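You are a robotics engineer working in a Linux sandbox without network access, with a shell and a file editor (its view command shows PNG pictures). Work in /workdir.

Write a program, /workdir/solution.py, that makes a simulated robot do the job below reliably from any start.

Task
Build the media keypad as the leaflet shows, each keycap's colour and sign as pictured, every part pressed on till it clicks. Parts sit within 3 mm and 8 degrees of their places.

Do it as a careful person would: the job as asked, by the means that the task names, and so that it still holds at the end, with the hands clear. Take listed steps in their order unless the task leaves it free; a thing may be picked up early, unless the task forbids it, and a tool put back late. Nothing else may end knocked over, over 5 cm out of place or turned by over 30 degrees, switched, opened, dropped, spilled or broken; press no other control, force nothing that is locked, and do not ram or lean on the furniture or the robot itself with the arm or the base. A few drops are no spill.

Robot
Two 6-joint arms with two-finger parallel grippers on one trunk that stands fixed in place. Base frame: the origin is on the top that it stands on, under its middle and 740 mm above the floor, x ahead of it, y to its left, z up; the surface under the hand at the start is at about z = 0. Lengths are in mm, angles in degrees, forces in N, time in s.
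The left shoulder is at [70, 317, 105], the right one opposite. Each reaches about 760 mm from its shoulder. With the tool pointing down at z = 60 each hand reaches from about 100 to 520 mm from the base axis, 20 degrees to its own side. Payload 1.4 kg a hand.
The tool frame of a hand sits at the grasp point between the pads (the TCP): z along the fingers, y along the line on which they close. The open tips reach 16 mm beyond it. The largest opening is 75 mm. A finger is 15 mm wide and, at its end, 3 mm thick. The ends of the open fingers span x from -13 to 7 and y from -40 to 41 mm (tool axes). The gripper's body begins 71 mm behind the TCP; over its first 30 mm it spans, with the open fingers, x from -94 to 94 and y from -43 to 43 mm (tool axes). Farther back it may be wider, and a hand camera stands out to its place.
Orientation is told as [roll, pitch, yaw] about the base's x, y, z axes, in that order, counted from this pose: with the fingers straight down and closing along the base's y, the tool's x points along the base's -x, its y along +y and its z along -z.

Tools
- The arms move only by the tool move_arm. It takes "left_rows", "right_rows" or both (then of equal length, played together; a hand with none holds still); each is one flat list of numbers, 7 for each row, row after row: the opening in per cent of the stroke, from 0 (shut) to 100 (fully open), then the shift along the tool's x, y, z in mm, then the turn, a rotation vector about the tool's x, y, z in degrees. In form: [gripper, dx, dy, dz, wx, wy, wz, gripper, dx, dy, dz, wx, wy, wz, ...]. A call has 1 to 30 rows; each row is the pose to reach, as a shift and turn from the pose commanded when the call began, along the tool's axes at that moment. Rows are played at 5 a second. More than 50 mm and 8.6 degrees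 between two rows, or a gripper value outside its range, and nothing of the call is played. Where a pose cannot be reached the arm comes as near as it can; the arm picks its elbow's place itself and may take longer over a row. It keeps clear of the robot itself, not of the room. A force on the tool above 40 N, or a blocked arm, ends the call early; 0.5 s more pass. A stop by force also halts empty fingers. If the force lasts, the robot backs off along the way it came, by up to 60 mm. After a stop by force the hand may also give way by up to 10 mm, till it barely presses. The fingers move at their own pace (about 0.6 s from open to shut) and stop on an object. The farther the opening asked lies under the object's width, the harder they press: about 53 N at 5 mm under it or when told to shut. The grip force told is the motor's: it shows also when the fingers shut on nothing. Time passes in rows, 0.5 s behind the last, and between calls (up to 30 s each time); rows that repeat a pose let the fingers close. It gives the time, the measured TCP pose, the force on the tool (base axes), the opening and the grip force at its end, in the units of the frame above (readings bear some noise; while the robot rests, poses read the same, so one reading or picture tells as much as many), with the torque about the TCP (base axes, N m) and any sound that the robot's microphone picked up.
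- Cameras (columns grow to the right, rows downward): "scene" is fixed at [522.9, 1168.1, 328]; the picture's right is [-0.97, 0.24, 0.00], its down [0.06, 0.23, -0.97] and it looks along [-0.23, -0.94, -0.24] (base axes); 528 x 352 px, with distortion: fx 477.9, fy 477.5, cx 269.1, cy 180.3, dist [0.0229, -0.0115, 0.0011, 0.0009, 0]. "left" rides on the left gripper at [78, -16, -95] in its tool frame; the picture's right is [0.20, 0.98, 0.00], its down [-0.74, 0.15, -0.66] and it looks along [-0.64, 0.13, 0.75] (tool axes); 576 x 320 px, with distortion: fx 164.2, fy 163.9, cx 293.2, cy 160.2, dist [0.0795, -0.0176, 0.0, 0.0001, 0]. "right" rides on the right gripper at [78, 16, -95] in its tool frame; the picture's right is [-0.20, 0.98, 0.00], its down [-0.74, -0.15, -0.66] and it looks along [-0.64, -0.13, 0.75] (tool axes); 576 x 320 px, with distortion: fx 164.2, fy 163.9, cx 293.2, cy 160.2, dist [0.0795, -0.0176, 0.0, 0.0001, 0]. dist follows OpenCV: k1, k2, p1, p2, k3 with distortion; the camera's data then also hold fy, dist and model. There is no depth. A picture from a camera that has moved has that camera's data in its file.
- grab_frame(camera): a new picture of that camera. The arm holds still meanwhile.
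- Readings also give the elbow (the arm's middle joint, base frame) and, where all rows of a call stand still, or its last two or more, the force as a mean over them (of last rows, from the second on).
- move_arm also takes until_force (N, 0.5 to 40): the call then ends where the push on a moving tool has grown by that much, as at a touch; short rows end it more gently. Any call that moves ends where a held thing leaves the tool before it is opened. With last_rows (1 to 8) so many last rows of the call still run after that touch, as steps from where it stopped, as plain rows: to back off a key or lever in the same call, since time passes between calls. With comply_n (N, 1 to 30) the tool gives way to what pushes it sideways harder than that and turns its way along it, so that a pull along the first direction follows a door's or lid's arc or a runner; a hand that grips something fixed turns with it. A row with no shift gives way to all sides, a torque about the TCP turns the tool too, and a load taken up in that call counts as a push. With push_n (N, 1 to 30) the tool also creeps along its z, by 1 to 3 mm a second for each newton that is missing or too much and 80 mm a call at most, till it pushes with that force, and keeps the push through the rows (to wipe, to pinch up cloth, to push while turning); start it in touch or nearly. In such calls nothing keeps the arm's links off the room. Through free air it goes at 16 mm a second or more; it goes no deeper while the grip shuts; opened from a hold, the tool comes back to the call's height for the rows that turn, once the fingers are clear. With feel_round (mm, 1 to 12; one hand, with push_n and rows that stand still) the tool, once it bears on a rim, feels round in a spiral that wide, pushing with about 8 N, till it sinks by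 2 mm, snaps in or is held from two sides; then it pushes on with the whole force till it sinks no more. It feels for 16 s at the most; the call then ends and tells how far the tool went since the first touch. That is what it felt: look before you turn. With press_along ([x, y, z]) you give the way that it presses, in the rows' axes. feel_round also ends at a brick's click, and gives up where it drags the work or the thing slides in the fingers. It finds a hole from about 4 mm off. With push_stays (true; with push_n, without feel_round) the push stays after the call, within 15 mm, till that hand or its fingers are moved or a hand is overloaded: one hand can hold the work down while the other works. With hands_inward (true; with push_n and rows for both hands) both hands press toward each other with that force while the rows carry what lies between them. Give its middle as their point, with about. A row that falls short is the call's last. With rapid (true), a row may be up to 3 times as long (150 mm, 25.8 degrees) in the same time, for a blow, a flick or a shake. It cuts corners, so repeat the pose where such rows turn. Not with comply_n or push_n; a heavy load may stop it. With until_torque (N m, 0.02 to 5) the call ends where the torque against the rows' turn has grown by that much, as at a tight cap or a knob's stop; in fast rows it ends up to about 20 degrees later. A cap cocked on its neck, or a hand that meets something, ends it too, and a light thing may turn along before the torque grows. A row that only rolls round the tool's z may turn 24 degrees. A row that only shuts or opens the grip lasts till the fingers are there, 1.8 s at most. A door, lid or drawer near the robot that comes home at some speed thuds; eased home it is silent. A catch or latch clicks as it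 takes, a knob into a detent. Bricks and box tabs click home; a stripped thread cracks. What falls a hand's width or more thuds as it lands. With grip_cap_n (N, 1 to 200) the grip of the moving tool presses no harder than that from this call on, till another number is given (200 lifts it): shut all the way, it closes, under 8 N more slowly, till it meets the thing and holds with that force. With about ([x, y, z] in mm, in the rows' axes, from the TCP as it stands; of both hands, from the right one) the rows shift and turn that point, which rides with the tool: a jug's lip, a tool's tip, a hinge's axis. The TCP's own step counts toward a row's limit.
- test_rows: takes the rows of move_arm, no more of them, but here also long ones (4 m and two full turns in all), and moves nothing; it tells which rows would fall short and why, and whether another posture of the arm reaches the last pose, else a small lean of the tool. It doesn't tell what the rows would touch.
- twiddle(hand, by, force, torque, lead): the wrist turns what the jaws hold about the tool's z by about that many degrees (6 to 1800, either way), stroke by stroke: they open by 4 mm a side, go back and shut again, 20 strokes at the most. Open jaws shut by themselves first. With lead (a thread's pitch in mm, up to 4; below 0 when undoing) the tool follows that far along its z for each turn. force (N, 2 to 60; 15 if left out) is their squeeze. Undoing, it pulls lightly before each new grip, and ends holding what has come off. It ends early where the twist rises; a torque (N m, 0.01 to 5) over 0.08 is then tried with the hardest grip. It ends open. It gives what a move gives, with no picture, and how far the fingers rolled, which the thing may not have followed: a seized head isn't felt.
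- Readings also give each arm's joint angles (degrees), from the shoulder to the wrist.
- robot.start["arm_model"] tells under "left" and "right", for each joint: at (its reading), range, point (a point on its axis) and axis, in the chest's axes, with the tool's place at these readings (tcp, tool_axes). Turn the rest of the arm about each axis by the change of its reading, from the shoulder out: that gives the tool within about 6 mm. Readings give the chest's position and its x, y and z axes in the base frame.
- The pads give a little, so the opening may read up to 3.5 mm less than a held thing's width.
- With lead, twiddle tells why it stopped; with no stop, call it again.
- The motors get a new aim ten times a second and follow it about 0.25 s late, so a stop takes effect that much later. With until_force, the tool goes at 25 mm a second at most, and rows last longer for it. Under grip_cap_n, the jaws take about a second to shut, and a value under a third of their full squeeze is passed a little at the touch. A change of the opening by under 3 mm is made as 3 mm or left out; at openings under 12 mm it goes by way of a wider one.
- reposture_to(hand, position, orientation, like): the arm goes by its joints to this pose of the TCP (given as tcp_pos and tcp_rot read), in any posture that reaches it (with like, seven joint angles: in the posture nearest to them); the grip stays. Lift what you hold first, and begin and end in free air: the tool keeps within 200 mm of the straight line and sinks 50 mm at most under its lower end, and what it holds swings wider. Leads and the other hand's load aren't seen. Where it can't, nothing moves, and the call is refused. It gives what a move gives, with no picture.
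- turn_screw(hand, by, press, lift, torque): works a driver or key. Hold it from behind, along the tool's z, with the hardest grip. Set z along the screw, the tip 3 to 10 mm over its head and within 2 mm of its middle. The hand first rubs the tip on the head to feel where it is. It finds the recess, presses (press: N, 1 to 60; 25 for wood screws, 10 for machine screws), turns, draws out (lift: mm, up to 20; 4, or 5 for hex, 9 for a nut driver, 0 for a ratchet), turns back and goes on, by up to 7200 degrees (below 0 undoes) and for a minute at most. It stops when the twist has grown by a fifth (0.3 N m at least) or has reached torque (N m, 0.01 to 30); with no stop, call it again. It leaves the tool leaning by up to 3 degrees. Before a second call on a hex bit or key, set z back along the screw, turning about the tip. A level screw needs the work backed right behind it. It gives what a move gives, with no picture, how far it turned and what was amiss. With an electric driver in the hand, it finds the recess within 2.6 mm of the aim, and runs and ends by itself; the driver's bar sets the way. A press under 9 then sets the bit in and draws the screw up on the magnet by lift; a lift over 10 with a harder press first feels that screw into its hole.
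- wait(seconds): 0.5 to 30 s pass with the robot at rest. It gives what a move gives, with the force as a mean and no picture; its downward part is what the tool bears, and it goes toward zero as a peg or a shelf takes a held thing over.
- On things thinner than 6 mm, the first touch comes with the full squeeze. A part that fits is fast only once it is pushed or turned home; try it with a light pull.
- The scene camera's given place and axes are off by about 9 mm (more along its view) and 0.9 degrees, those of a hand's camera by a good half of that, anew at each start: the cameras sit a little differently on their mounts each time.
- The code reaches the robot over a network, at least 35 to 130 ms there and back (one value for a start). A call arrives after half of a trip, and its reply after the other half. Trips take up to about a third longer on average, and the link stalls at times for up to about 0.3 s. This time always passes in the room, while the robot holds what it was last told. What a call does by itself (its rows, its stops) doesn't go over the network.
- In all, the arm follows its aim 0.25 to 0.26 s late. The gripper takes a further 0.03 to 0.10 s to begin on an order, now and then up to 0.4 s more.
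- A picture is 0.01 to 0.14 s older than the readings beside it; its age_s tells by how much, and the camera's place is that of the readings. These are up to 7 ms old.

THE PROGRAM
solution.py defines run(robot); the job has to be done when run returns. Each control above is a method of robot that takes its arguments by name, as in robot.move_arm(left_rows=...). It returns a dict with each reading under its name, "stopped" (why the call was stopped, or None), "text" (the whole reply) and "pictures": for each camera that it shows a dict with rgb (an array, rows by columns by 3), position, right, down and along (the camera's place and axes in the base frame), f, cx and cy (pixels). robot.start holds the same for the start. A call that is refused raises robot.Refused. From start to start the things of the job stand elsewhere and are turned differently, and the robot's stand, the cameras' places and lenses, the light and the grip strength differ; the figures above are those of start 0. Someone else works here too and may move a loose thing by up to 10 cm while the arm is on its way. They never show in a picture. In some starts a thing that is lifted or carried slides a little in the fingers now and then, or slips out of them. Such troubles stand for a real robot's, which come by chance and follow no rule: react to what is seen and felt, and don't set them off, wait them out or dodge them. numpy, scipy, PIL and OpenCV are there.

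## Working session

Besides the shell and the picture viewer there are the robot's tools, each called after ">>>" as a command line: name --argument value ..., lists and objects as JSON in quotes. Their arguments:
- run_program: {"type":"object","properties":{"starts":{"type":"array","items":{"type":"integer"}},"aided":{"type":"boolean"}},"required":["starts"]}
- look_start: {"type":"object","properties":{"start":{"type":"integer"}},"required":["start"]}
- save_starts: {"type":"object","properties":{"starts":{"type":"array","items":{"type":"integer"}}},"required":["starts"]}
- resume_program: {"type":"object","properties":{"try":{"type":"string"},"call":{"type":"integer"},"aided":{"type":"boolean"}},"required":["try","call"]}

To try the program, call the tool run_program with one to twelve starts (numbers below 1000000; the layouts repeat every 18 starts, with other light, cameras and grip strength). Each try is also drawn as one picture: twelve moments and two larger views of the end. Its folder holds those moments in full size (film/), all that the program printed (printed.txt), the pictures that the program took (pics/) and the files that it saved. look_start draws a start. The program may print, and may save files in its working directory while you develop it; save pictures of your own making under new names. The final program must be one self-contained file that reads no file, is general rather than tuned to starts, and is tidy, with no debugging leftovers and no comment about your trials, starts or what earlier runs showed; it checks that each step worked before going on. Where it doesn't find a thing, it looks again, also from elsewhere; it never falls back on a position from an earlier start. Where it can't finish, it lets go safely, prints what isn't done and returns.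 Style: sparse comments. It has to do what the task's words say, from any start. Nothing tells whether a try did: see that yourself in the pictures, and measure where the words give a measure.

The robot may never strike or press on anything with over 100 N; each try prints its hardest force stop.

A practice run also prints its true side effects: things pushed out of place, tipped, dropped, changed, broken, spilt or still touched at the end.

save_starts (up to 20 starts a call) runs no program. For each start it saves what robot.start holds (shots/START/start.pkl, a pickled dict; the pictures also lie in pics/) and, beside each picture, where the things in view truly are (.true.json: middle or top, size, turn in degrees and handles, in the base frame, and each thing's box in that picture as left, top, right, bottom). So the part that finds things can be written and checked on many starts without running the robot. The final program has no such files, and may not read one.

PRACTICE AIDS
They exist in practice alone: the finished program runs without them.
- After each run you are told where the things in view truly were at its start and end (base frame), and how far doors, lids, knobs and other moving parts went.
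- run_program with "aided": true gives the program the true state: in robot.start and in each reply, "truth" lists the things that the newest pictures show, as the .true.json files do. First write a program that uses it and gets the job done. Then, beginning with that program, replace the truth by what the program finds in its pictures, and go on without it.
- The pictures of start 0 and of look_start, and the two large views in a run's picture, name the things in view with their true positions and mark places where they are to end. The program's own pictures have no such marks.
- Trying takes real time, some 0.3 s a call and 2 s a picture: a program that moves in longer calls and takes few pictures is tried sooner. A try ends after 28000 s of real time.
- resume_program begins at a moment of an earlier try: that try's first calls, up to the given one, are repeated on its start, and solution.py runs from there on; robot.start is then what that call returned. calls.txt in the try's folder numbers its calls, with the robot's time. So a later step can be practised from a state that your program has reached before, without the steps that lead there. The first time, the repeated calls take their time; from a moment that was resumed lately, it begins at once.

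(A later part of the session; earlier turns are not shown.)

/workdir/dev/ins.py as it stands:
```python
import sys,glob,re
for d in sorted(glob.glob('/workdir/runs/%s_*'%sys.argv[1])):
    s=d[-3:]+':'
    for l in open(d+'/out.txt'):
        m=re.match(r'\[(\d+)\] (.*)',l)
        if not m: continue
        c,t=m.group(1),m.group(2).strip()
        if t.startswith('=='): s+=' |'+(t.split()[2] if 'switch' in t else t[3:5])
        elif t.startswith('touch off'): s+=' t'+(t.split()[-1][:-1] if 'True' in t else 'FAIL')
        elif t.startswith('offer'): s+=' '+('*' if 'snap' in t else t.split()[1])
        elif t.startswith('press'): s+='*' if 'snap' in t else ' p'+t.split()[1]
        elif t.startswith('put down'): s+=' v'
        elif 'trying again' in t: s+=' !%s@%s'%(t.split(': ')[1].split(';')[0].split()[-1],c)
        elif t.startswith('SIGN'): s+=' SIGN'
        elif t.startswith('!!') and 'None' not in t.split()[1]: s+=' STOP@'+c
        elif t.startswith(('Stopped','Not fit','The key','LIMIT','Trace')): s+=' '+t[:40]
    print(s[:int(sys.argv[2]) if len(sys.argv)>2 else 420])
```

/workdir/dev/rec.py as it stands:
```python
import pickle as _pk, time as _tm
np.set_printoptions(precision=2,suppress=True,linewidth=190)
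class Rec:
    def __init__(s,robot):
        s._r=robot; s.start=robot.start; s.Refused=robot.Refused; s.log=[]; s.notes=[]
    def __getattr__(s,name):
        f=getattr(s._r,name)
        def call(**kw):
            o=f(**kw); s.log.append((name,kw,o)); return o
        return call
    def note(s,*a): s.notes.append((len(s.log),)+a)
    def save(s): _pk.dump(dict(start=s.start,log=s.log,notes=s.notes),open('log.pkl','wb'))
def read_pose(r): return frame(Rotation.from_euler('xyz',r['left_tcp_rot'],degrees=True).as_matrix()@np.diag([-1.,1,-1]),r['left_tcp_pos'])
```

```bash
cd /workdir && cat dev/mk.sh && cat dev/f1.py && wc -l src/*.py && python dev/ins.py 035 700
```

```text
#!/bin/bash
cd /workdir; cat src/[a-y]_*.py dev/rec.py dev/x0.py dev/$1.py > solution.py; python -c "compile(open('solution.py').read(),'s','exec')"
def work(job): job.work()
   105 src/a_geom.py
   137 src/b_models.py
   220 src/c_fit.py
    66 src/d_arm.py
   121 src/d_view.py
   270 src/e_hand.py
   211 src/f_kinds.py
    36 src/f_things.py
   172 src/g_room.py
   225 src/h_survey.py
   177 src/i_plan.py
   389 src/j_job.py
     4 src/z_run.py
  2133 total
189: |1 t-1.0 0.7* |2 !out@79 v !something@115 !something@124 v t-1.0 1.2* |bl !out@204 !was@208 t-0.5 * |gr !out@286 t-0.3 * |di !out@344 !was@348 !something@367 v !something@410 v !something@448 v !something@490 v t0.3 * |kn !out@609 !was@613 t0.6 * The keypad is built.
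190: |1 t-0.4 0.8* |2 !out@76 !was@82 t0.6 0.5* |bl !out@140 !was@146 t-1.3 * |gr !out@209 t-0.5 * |di v v !out@314 t-5.4 6.7 6.7 6.1 6.4 6.4 6.0 5.6 6.3 v t0.8 * |kn !out@497 t-0.4 * The keypad is built.
191: |1 t-1.3 0.7* |2 !out@70 !was@74 v t-1.0 1.4* |bl v t-0.8 !out@186* |gr !out@220 !was@226 t0.1 * |di !out@281 v v t-0.3 * |kn t0.9 !out@395* The keypad is built.
192: |1 t-0.1 0.9* |2 !out@80 t-0.7 2.2* |bl t-0.6 !out@152 !was@162 v v v v t-0.2 * |gr !out@288 t-0.9 * |di !was@336 !out@361 !was@370 t0.1 * |kn !out@435 t0.1 * The keypad is built.
```

```bash
cd /workdir && dev/mk.sh f1 && cat dev/rec.py dev/x0.py && cat src/j_job.py src/z_run.py
```

```text
import pickle as _pk, time as _tm
np.set_printoptions(precision=2,suppress=True,linewidth=190)
class Rec:
    def __init__(s,robot):
        s._r=robot; s.start=robot.start; s.Refused=robot.Refused; s.log=[]; s.notes=[]
    def __getattr__(s,name):
        f=getattr(s._r,name)
        def call(**kw):
            o=f(**kw); s.log.append((name,kw,o)); return o
        return call
    def note(s,*a): s.notes.append((len(s.log),)+a)
    def save(s): _pk.dump(dict(start=s.start,log=s.log,notes=s.notes),open('log.pkl','wb'))
def read_pose(r): return frame(Rotation.from_euler('xyz',r['left_tcp_rot'],degrees=True).as_matrix()@np.diag([-1.,1,-1]),r['left_tcp_pos'])
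_out=open('out.txt','w'); _t0=_tm.process_time(); _R=[None]
def print(*a,**k):
    _out.write('[%d] '%len(_R[0].log)+' '.join(str(x) for x in a)+'\n'); _out.flush()
def show(fit,k=3,i=0):
    p=fit.patches[i]; m,w,dr,_,_=p.compare(fit.pose)
    im=np.hstack([p.rgb,dr*(0.3+0.7*w[...,None]),128+2*m*w[...,None]]).clip(0,255).astype(np.uint8)
    return cv2.resize(im[::-1,::-1],None,fx=k,fy=k,interpolation=cv2.INTER_NEAREST)
def keep(tag,fit): _R[0].note('fit',tag,show(fit,1))
def after(cls,name):
    def deco(f):
        old=getattr(cls,name)
        def new(s,*a,**k):
            r=old(s,*a,**k); f(s,r,*a,**k); return r
        setattr(cls,name,new)
    return deco
def A(v,n=1): return '['+' '.join('%.*f'%(n,x) for x in v)+']'
def tell(near,r=35):
    for n,k,o in _R[0].log[::-1]:
        if n=='grab_frame':
            return ' '.join('%s%s y%d t%d;'%(t['name'][:6],A(t['centre'],0),t['yaw'],t['tilt']) for t in o.get('truth',[]) if norm(np.array(t['centre'][:2])-near[:2])<r and t['name'] not in('keypad case','switch holder','keycap tray'))
_fit=Survey.fit
def fit(s,*a,**k): s.tracked=_fit(s,*a,**k); return s.tracked
Survey.fit=fit
@after(Gauge,'agreed')
def _(s,r,views): print('agreed',r[1],'of',len(views),[A([x.cost*100 for x in v],0) for v in views[-1:]])
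@after(Survey,'begin')
def _(s,r): print('survey',{n:A([*p[:2,3],heading(p[:3,0])],0) for n,p in s.places.items()},[(p.kind.name[:3],A(p.centre[:2],0),round(float(p.merit),1)) for p in s.room.parts],'cpu %d'%(_tm.process_time()-_t0))
@after(Survey,'find')
def _(s,r,name): print('found',name,A([*s.places[name][:2,3],heading(s.places[name][:3,0])],0))
_track=Survey.track
def track(s,name,view,*a):
    old=s.places[name]; r=_track(s,name,view,*a)
    print('   track',name,(A(offset(s.places[name],old)[[0,1,2,5]])+' mis %.0f'%s.tracked.misfit) if r else 'FAILED')
    return r
Survey.track=track
@after(Job,'examine')
def _(s,p,view,kind,near):
    print('  examine',p and '%s y%d t%d m%.2f fl%s lean%d moved %.1f'%(A(p.centre),heading(p.pose[:3,0]),angle(p.pose[:3,2],Z),p.merit,p.floor,p.leans,norm(p.centre-near)),tell(near,25))
@after(Job,'approach')
def _(s,r,site): g=r[1]; print('  stands in place') if g is None else print('  grasp c%.1f p%d sk%d o%.0f cov%d drop %s'%(g.cost,g.pitch,g.skew,g.opening,g.cover(),g.drop and round(g.drop,1)),'r%d'%norm((g.pose[:3,3]-s.room.arm.root)[:2]))
@after(Job,'feel')
def _(s,r,*a):
    if not s.survey.held or norm((s.hand.pose-s.survey.places['case'])[:2,3])>60: print('  feel',r and round(r,1),'F%.0f'%s.hand.force[2])
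_mh=Job.measure_hold
def mh(s,view,*a):
    h=s.survey.held; old=h.pose; _mh(s,view,*a); d=offset(h.pose,old); print('   hold step',A(d[:3]),A(d[3:]),'at',A(h.pose[:3,3]),'w %.1f'%s.hand.width,'sure',h.sure)
Job.measure_hold=mh
@after(Held,'reread')
def _(s,r,v):
    if r: print('  SIGN TURNED',A(s.votes))
_to=Job.touch_off
def to(s,*a):
    old=s.survey.held.pose; r=_to(s,*a); print('  touch off',r,A(offset(s.survey.held.pose,old)[:3])); return r
Job.touch_off=to
after(Job,'offer')(lambda s,r,*a: print('  offer %.1f'%r,'snap' if s.hand.snapped else ''))
after(Job,'tug')(lambda s,r,*a: print('  TUG',r))
after(Job,'press')(lambda s,r,*a: print('  press',r,'snap' if s.hand.snapped else ''))
@after(Planner,'put_down')
def _(s,r,site,held): print('  put down at',A(r[1][:2,3],0),'tilt hand %d part %d'%(angle(r[0][:3,2],-Z),angle((r[0]@held.pose)[:3,2],Z)))
_send=Hand.send
def send(s,*a,**k):
    r=_send(s,*a,**k); rp=s.reply
    if rp.get('stopped') or rp.get('heard'): print('   !!',rp.get('stopped'),rp.get('heard'),'F',A(s.force),'w',s.width)
    if k.get('push_n'): where(s,'push %s'%k['push_n'])
    return r
def where(s,tag):
    J=_R[0].job; site=SITES[min(len(J.survey.seated),len(SITES)-1)]
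    if 'case' in J.survey.places:
        T=inverse(J.survey.places['case']@site.pose)@s.pose; h=J.survey.held
        if norm(T[:2,3])<15: print('    ',tag,('part '+A(place(T@h.pose,(0,0,-h.kind.foot))+Z*h.kind.foot)+' t%.0f'%angle((T@h.pose)[:3,2],Z)) if h else 'tip '+A(place(T,(1.85,0,16.8))-Z*site.kind.high[2]),'F%.0f'%s.force[2])
Hand.send=send
after(Hand,'settle')(lambda s,r,*a: where(s,'settled' if r else 'unsettled'))
after(Hand,'sink')(lambda s,r,*a: where(s,'wiggled' if len(a)>1 else 'sink'))
after(Hand,'ease')(lambda s,r,*a: where(s,'eased'))
_mount=Job.mount
def mount(s,site): print('==',site.name,'t %.0f cpu %d'%(s.hand.reply.get('time',0),_tm.process_time()-_t0)); _mount(s,site)
Job.mount=mount
def run(robot):
    robot=_R[0]=Rec(robot)
    try:
        robot.job=Job(robot); work(robot.job)
    except BaseException:
        import traceback; print(traceback.format_exc()[-900:] if len(robot.log)<=LIMIT else 'LIMIT')
    robot.save()
_look=Survey.look
def look(s):
    h=s.hand; bal=h.balance; v=_look(s)
    _R[0].note('state',dict(gauge=(h.gauge.state.copy(),h.gauge.spread.copy(),dict(h.gauge.marks)),mount=h.mount,q=h.q,side=h.side,width=h.width,balance=bal,
        seated=[x.name for x in s.seated],places=dict(s.places),parts=[(p.kind.name,p.pose) for p in s.room.parts],held=s.held and (s.held.kind.name,s.held.pose)))
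    return v
Survey.look=look
_send2=Hand.send
def send(s,*a,**k):
    if len(_R[0].log)>LIMIT: raise KeyboardInterrupt
    return _send2(s,*a,**k)
Hand.send=send; LIMIT=1300


class Mishap(Exception):
    """Something did not go as planned; the step is begun anew."""


class Job:
    """Picks each part, turns it handy if need be, and presses it home."""

    def __init__(self, robot):
        self.survey = Survey(robot)
        self.hand, self.room, self.planner = self.survey.hand, self.survey.room, Planner(self.survey)
        self.obstructed, self.drag = False, 0.0

    def check(self, arrived=True):
        if self.survey.held and self.hand.width < 1.5:
            raise Mishap("it slipped out")
        if not arrived:
            raise Mishap("the arm did not get there")

    def go(self, pose, **options):
        self.check(self.hand.go([pose], **options))

    def travel(self, pose):
        load = self.survey.load
        self.check(self.room.travel(self.room.above(pose, load), load))

    def lower(self, height, stride=4):
        """Straight up or down to a height, from where the hand stands."""
        self.go(self.room.leant(raised(self.hand.pose, height - self.hand.pose[2, 3])), stride=stride, rest=2)

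    def bearing(self, height):
        """How far above a height the hand bears on something, allowing for the arm's unread bending."""
        return self.hand.pose[2, 3] - height + 0.058 * self.hand.give * self.hand.force[2]

    def feel(self, height, beyond=4):
        """Goes on down till it bears on something; how far above a height that was, or None."""
        hand = self.hand
        for _ in range(5):
            left = hand.pose[2, 3] - height
            if hand.force[2] > 3.2:
                return self.bearing(height)
            if left < -beyond:
                break
            self.check(hand.sink(1.6 * hand.give if hand.blocked else max(left, 0) + 1 + 3.2 * hand.give))
        return None

    def wanted(self):
        return list({site.kind.name: site.kind for site in SITES if site not in self.survey.seated}.values())

    def refresh(self, near):
        """Finds the holder and the tray anew if they lay near a point."""
        for name in ("holder", "tray"):
            if self.room.low[name][0].gap([near]) < 110:
                self.survey.notice(self.survey.find(name), self.wanted())

    def hunt(self, kind):
        """Looks over the table till a part of a kind is seen."""
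        self.hand.opening = 75
        for yaw in (0, 60, -60):
            for view in self.survey.sweep(yaw):
                if any(part.kind is kind for part in self.survey.notice(view, self.wanted())):
                    return
            self.survey.mistaken, self.survey.dropped = [], True
        raise Stuck(f"no {kind.name} is to be seen")

    def choose(self, kind):
        """The handiest part of a kind, or the likeliest if there is only one such; any on the case goes first."""
        def effort(part):
            tried = sum(norm((pose[:3, 3] - part.centre)[:2]) < 30 for pose in self.planner.failed)
            far = norm(part.centre - self.room.arm.root) - 300 * min(part.merit, 0.5)
            on_case = self.room.floor(part.centre) == CASE_HEIGHT
            return (far if kind is SWITCH else -1000 * part.refine().merit) + 400 * tried - 1500 * on_case

        if not any(part.kind is kind for part in self.room.parts):
            self.hunt(kind)
        return min((part for part in self.room.parts if part.kind is kind), key=effort).refine()

    def examine(self, view, kind, near):
        """The part of a kind nearest to a point, measured closely and with its neighbours noted, or None."""
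        for name in self.survey.HEIGHTS:
            if self.room.low[name][0].gap([near]) < (45 if name == "holder" else 12):
                self.survey.track(name, view)
        centre, rounds = near, [(self.wanted(), 55), ([kind], 130), (self.wanted(), 55)]
        for kinds, radius in rounds[:1] if self.room.floor(near) == CASE_HEIGHT else rounds:
            parts = [part for part in self.survey.notice(view, kinds, centre, radius) if part.kind is kind]
            part = min(parts, key=lambda part: norm(part.centre - near), default=None)
            if part and radius < 100 and norm(part.centre - centre) < 30:
                return part if part.refine().merit > 0.08 else None
            centre = part.centre if part and radius > 100 else centre
        return None

    def hover(self, grasp):
        """Brings the open fingers over a grasp, high enough for the camera to look down on the part."""
        hand, point = self.hand, grasp.core[:3, 3]
        hand.opening = max(grasp.opening, 56)
        self.planner.failed.append(grasp.pose)
        self.travel(grasp.pose)
        self.planner.failed.pop()
        tips, eye = place(grasp.pose, fingers_at(grasp.opening, hand.opening)), (grasp.pose @ hand.mount)[:3, 3] - point
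        clear = max([24] + [block.under(tips, 15).max() for block in self.room.blocks(point)]) + 4 - tips[:, 2].min()
        heights = np.linspace(max(0.68 * norm(eye[:2]) - eye[2], clear), clear, 4)
        self.go(raised(grasp.pose, next((h for h in heights if self.room.reaches(raised(grasp.pose, h))), clear)), rest=1)

    def approach(self, site):
        """Measures a part from close by and brings the fingers over it; there is no grasp if it stands in its place."""
        part = known = self.choose(site.kind)
        over, steady, yaws = None, False, [50, 0]
        for looks in range(6):
            grasp = part and self.planner.grasp(site, part.pose, part, like=over)
            if grasp:
                step = offset(grasp.pose, over.pose) if over else np.full(6, 99)
                if norm(step[:2]) < 8 and norm(step[3:]) < 15:
                    return part, grasp
                self.hover(grasp)
                if steady and looks > 1:
                    return part, grasp
                view = self.survey.look()
            elif yaws:
                self.hand.opening = 75
                view = self.survey.look_at(known.centre, 55, yaws.pop(), 10, 30)
            else:
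                break
            over, part = grasp, self.examine(view, site.kind, known.centre)
            if part and site.holds(part, self.survey.places["case"]):
                return part, None
            steady, known = part and norm(part.centre - known.centre) < 7, part or known
        if part:
            self.planner.failed.append(part.pose)
        else:
            self.room.parts = [other for other in self.room.parts
                               if other.kind is not known.kind or norm((other.centre - known.centre)[:2]) > 15]
            self.survey.mistaken.append(known)
        self.refresh(known.centre)
        raise Mishap("no way to grasp it" if part else "it is not where it was")

    def take(self, part, grasp):
        kind, hand, pose, goal = part.kind, self.hand, part.pose, grasp.pose
        hand.grip(grasp.opening)
        over = 2 * part.block.half[2] + 2.5 - place(goal, fingers_at(grasp.opening))[:, 2].min()
        self.go(raised(goal, over))
        hand.settle(raised(goal, over), 0.3 * grasp.spare, 2.0)
        tried = sum(norm((other[:3, 3] - goal[:3, 3])[:2]) < 20 for other in self.planner.failed)
        self.planner.failed.append(goal)
        if grasp.drop is None:
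            self.lower(goal[2, 3])
            height, error = hand.pose[2, 3] - goal[2, 3] if hand.blocked else 0, 0
        else:
            self.lower(goal[2, 3] - grasp.drop - 1 - 3.2 * hand.give)
            height = self.feel(goal[2, 3] - grasp.drop)
            height = error = -3 if height is None else height
        if height > 3.5 + 1.5 * tried:
            raise Mishap("a finger met something")
        pose = kind.sighted(pose, part.eye, part.centre, part.floor[0] + error, part.floor[1])
        goal = shift(*(pose - part.pose)[:3, 3]) @ goal
        self.lower(goal[2, 3])
        if not hand.settle(goal, 0.45 * grasp.spare, 0.6 if kind is SWITCH else 0.9, 4):
            hand.settle(goal, 0.7 * grasp.spare, 1.5, 5)
        hand.grip(0)
        if hand.width < 1.5:
            hand.grip(grasp.opening)
            raise Mishap("the fingers shut on nothing")
        self.planner.failed.pop()
        self.room.parts.remove(part)
        inside = grasp.held(hand.pose, pose)
        sure = (-2.2 < hand.width - grasp.width < 0.3 and (not part.leans or kind is DISPLAY)
                and place(inverse(inside), TIPS)[:, 2].min() > -3.2)
        self.survey.held, view = Held(kind, inside, sure, part.votes), self.survey.look()
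        upright = not part.leans and pose[2, 2] > 0.99
        pitch = 0.3 if upright else 4 if part.leans or grasp.skew > 3 else 0.7
        self.measure_hold(view, kind.upper if upright else kind.model, (3, 0.3, 0.1, 0.3, pitch, 0.7))
        self.survey.held.reread(view)
        self.check(self.room.lift(self.survey.load))

    def measure_hold(self, view, model, slack):
        """Fits the held part in a view; the slack runs across, along the closing line, and down."""
        held, axes = self.survey.held, hand_frame(view.hand[:3, 1], 0)[:3, :3]
        stiffness = np.kron(np.eye(2), axes) @ np.diag(1 / np.square(slack)) @ np.kron(np.eye(2), axes.T)
        guess = view.hand @ held.pose
        around = place(guess, held.kind.model.corners)
        fit = min((Fit(model, [view], shift(*axes[:, 0] * aside) @ guess, stiffness, ((1, 12),), guess, around)
                   for aside in (0, 2, -2)), key=lambda fit: fit.cost)
        held.pose, step = inverse(view.hand) @ fit.pose, offset(fit.pose, guess)
        held.sure &= abs(step[5]) < 2.7 and (norm(step[:2]) < 5 or model is held.kind.model)

    def set_down(self, site):
        held, hand = self.survey.held, self.hand
        pose, rest = self.planner.put_down(site, held)
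        self.planner.left.append(pose)
        self.travel(pose)
        self.go(raised(pose, 7), stride=15)
        self.lower(pose[2, 3] - 6)
        height = self.feel(pose[2, 3])
        if height is not None and height > 6 and not held.baulked:
            held.baulked = True
            self.planner.failed.append(pose)
            raise Mishap("something lies in the way")
        hand.ease()
        self.let_go(10)
        self.room.parts.append(Part(held.kind, rest))

    def let_go(self, more):
        self.survey.held = None
        self.hand.grip(self.hand.width + more)

    def see_case(self, same_height=False):
        """Measures the case and the held part in one view; false if either has to be approached anew."""
        view, held = self.survey.look(), self.survey.held
        if not self.survey.track("case", view, same_height):
            self.survey.track("case", self.survey.find("case"))
            return False
        before = held.pose
        self.measure_hold(view, held.kind.upper, (3, 0.2, 0.1, 0.3, 0.3, 0.5))
        step = offset(held.pose, before)
        if norm(step[:3]) < 0.7 and abs(step[5]) < 0.6:
            held.pose = before
        return not held.reread(view) and held.sure

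    def goal(self, seat, height):
        """The hand's pose that holds the part at a height over a pose in the case."""
        return self.survey.places["case"] @ raised(seat, height) @ inverse(self.survey.held.pose)

    def aim(self, site, pose, fine):
        """Settles the hand just above a pose, so that sinking will bring it there."""
        hand, held = self.hand, self.survey.held
        foot = place(held.pose, (0, 0, -held.kind.foot))
        drift = hand.slant(place(hand.pose, foot)) * (site.entry - site.clear)
        if norm(offset(pose, hand.pose)[:3]) > site.clear - site.entry + 6:
            self.go(raised(pose, site.clear - site.entry + 2), stride=12)
        hand.settle(shift(*drift) @ pose, fine, 1.2, 8, foot)

    def touch_off(self, site, pose):
        """Rests the held part on the bare plate, which tells its height in the fingers."""
        hand, held = self.hand, self.survey.held
        self.aim(site, pose, 1.5)
        error = self.feel(pose[2, 3], 5)
        self.lower(hand.pose[2, 3] + (5 if held.kind.foot else 24), 6)
        self.drag = min(hand.force[2], -0.9)
        if error is None or error > 5:
            return False
        ray = held.kind.centre(held.pose) - hand.mount[:3, 3]
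        held.pose = shift(*ray * error / -(hand.pose[2, :3] @ ray)) @ held.pose
        return True

    def offer(self, site, pose, again):
        """Lowers the held part into its place and pushes it if it seems to have found it; how high it then stands."""
        hand, seated = self.hand, pose[2, 3] - site.entry
        self.aim(site, pose, site.fine)
        hand.snapped = False
        if self.feel(seated + site.catch, 6) is None:
            return -math.inf
        if (-5 if again and site.kind is not SWITCH else site.inside) < self.bearing(seated) < site.entry + 2:
            self.check(hand.wiggle(9, 5 if again else 3))
        height = self.bearing(seated)
        if -5 < height < site.doubt and site.kind is not SWITCH:
            self.push()
        return height

    def tug(self):
        """Lifts the held part a little; if the case's weight hangs on it, it is worked in further instead."""
        hand, height = self.hand, self.hand.pose[2, 3]
        self.lower(height + 9)
        fast = hand.force[2] < self.drag - 1.3
        if fast:
            self.lower(height)
            self.feel(height)
            self.check(hand.wiggle(9, 4))
            self.push()
        return fast

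    def insert(self, site):
        """Puts the held part into its place; false if it has to be put down first."""
        held, near, obstacles = self.survey.held, False, 0
        for tries, aside in enumerate(((0, 0), (0, 0), (0.9, 0), (-0.9, 0), (0, 0.8), (0, -0.8), (1.8, 0), (-1.8, 0))):
            seat = self.planner.insertion(site, held.pose) if held.sure and obstacles < 3 else None
            if seat is None:
                break
            if not near:
                bare = frame(seat[:3, :3], site.bare)
                self.travel(self.goal(bare, 0))
                near = self.see_case() and self.touch_off(site, self.goal(bare, 0))
                obstacles += not near
            if near:
                self.go(self.goal(seat, site.watch) @ shift(-10 * (held.kind is DISPLAY), 0, 0), stride=12, rest=1)
                near = self.see_case(same_height=True)
            if near:
                height = self.offer(site, self.goal(seat, site.entry) @ shift(*aside, 0), tries > 0)
                inside = self.hand.snapped or site.kind is SWITCH and -5 < height < site.inside
                if inside or self.tug():
                    self.fasten(site, tight=not inside)
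                    return True
                self.lower(max(self.hand.pose[2, 3], self.goal(seat, site.clear)[2, 3]) + 2, 6)
                if not -5 < height < site.entry + 2.5:
                    near, obstacles = False, obstacles + 1
        self.obstructed = obstacles > 2
        return False

    def push(self):
        for force in (20, 30):
            if not self.hand.snapped:
                self.check(self.hand.stay(7, push_n=force, press_along=(-self.hand.pose[2, :3]).tolist()))
        self.hand.ease()

    def press(self, site):
        """Presses on a part in its place with shut fingertips; false if they do not meet it where they should."""
        hand, kind = self.hand, site.kind
        top = (0, 4 * (kind is DISPLAY), kind.high[2] - 0.8 * (kind is SWITCH))
        top = place(self.survey.places["case"] @ site.pose, top)
        lowest_edge = 0 if kind is SWITCH else -5 * np.clip(8 * hand.pose[2, 0], -1, 1)
        pose = frame(hand.pose[:3, :3], top) @ shift(-1.85 - lowest_edge, 0, -16.8)
        self.lower(pose[2, 3] + 11, 6)
        hand.grip(0)
        hand.settle(shift(*hand.slant(top) * -4) @ raised(pose, 1.5), 1.2, 1.8)
        height = self.feel(pose[2, 3] + 1.5)
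        met = height is not None and -4 < height < 4
        if met:
            self.push()
        return met

    def fasten(self, site, tight):
        """Lets go of a part in its place, and presses on it if it has not clicked yet."""
        self.hand.ease()
        self.let_go(12)
        self.survey.dropped = True
        self.room.parts.append(Part(site.kind, self.survey.places["case"] @ site.pose))
        if not (self.hand.snapped or self.press(site) and (self.hand.snapped or tight)):
            raise Mishap("no click was heard")

    def recover(self):
        held = self.survey.held
        if held and self.hand.width < 1.5:
            self.survey.held, self.survey.dropped = None, True
            self.room.parts.append(Part(held.kind, held.kind.settled(self.hand.pose @ held.pose)[0]))
        self.room.lift(self.survey.load)

    def attempt(self, site):
        """One round of fetching a part and fitting it; true if it is home."""
        survey = self.survey
        if survey.held is None:
            part, grasp = self.approach(site)
            if grasp is None:
                return self.press(site)
            self.take(part, grasp)
        if self.insert(site):
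            return True
        self.set_down(site)
        if self.obstructed:
            self.hand.opening, survey.dropped, survey.mistaken = 75, True, []
            for yaw in (0, 70, -70):
                view = survey.look_at(survey.places["case"][:3, 3], 70, yaw)
                survey.track("case", view)
                survey.notice(view, [site.kind], survey.places["case"][:3, 3], 90)
        return False

    def mount(self, site):
        self.planner.left, self.survey.dropped, self.hand.snapped = [], False, False
        for _ in range(16):
            try:
                if self.attempt(site):
                    if not self.hand.snapped:
                        print(f"{site.name}: pressed home, but no click was heard")
                    self.survey.seat(site)
                    self.room.lift()
                    return
            except Mishap as mishap:
                print(f"{site.name}: {mishap}; trying again")
                self.recover()
        raise Stuck(f"the {site.name} could not be fitted")

    def withdraw(self):
        """Puts down what is held and leaves the hand clear."""
        try:
            if self.survey.held:
                self.set_down(SITES[len(self.survey.seated)])
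        except (Mishap, Stuck):
            self.let_go(10)
        self.room.lift()
        self.hand.go([raised(self.hand.pose, 40)])

    def work(self):
        try:
            self.survey.begin()
            for site in SITES:
                self.mount(site)
        except Stuck as stuck:
            print(f"Stopped: {stuck}.")
        self.withdraw()
        missing = [site.name for site in SITES if site not in self.survey.seated]
        print("Not fitted: " + ", ".join(missing) if missing else "The keypad is built.")


def run(robot):
    Job(robot).work()
```

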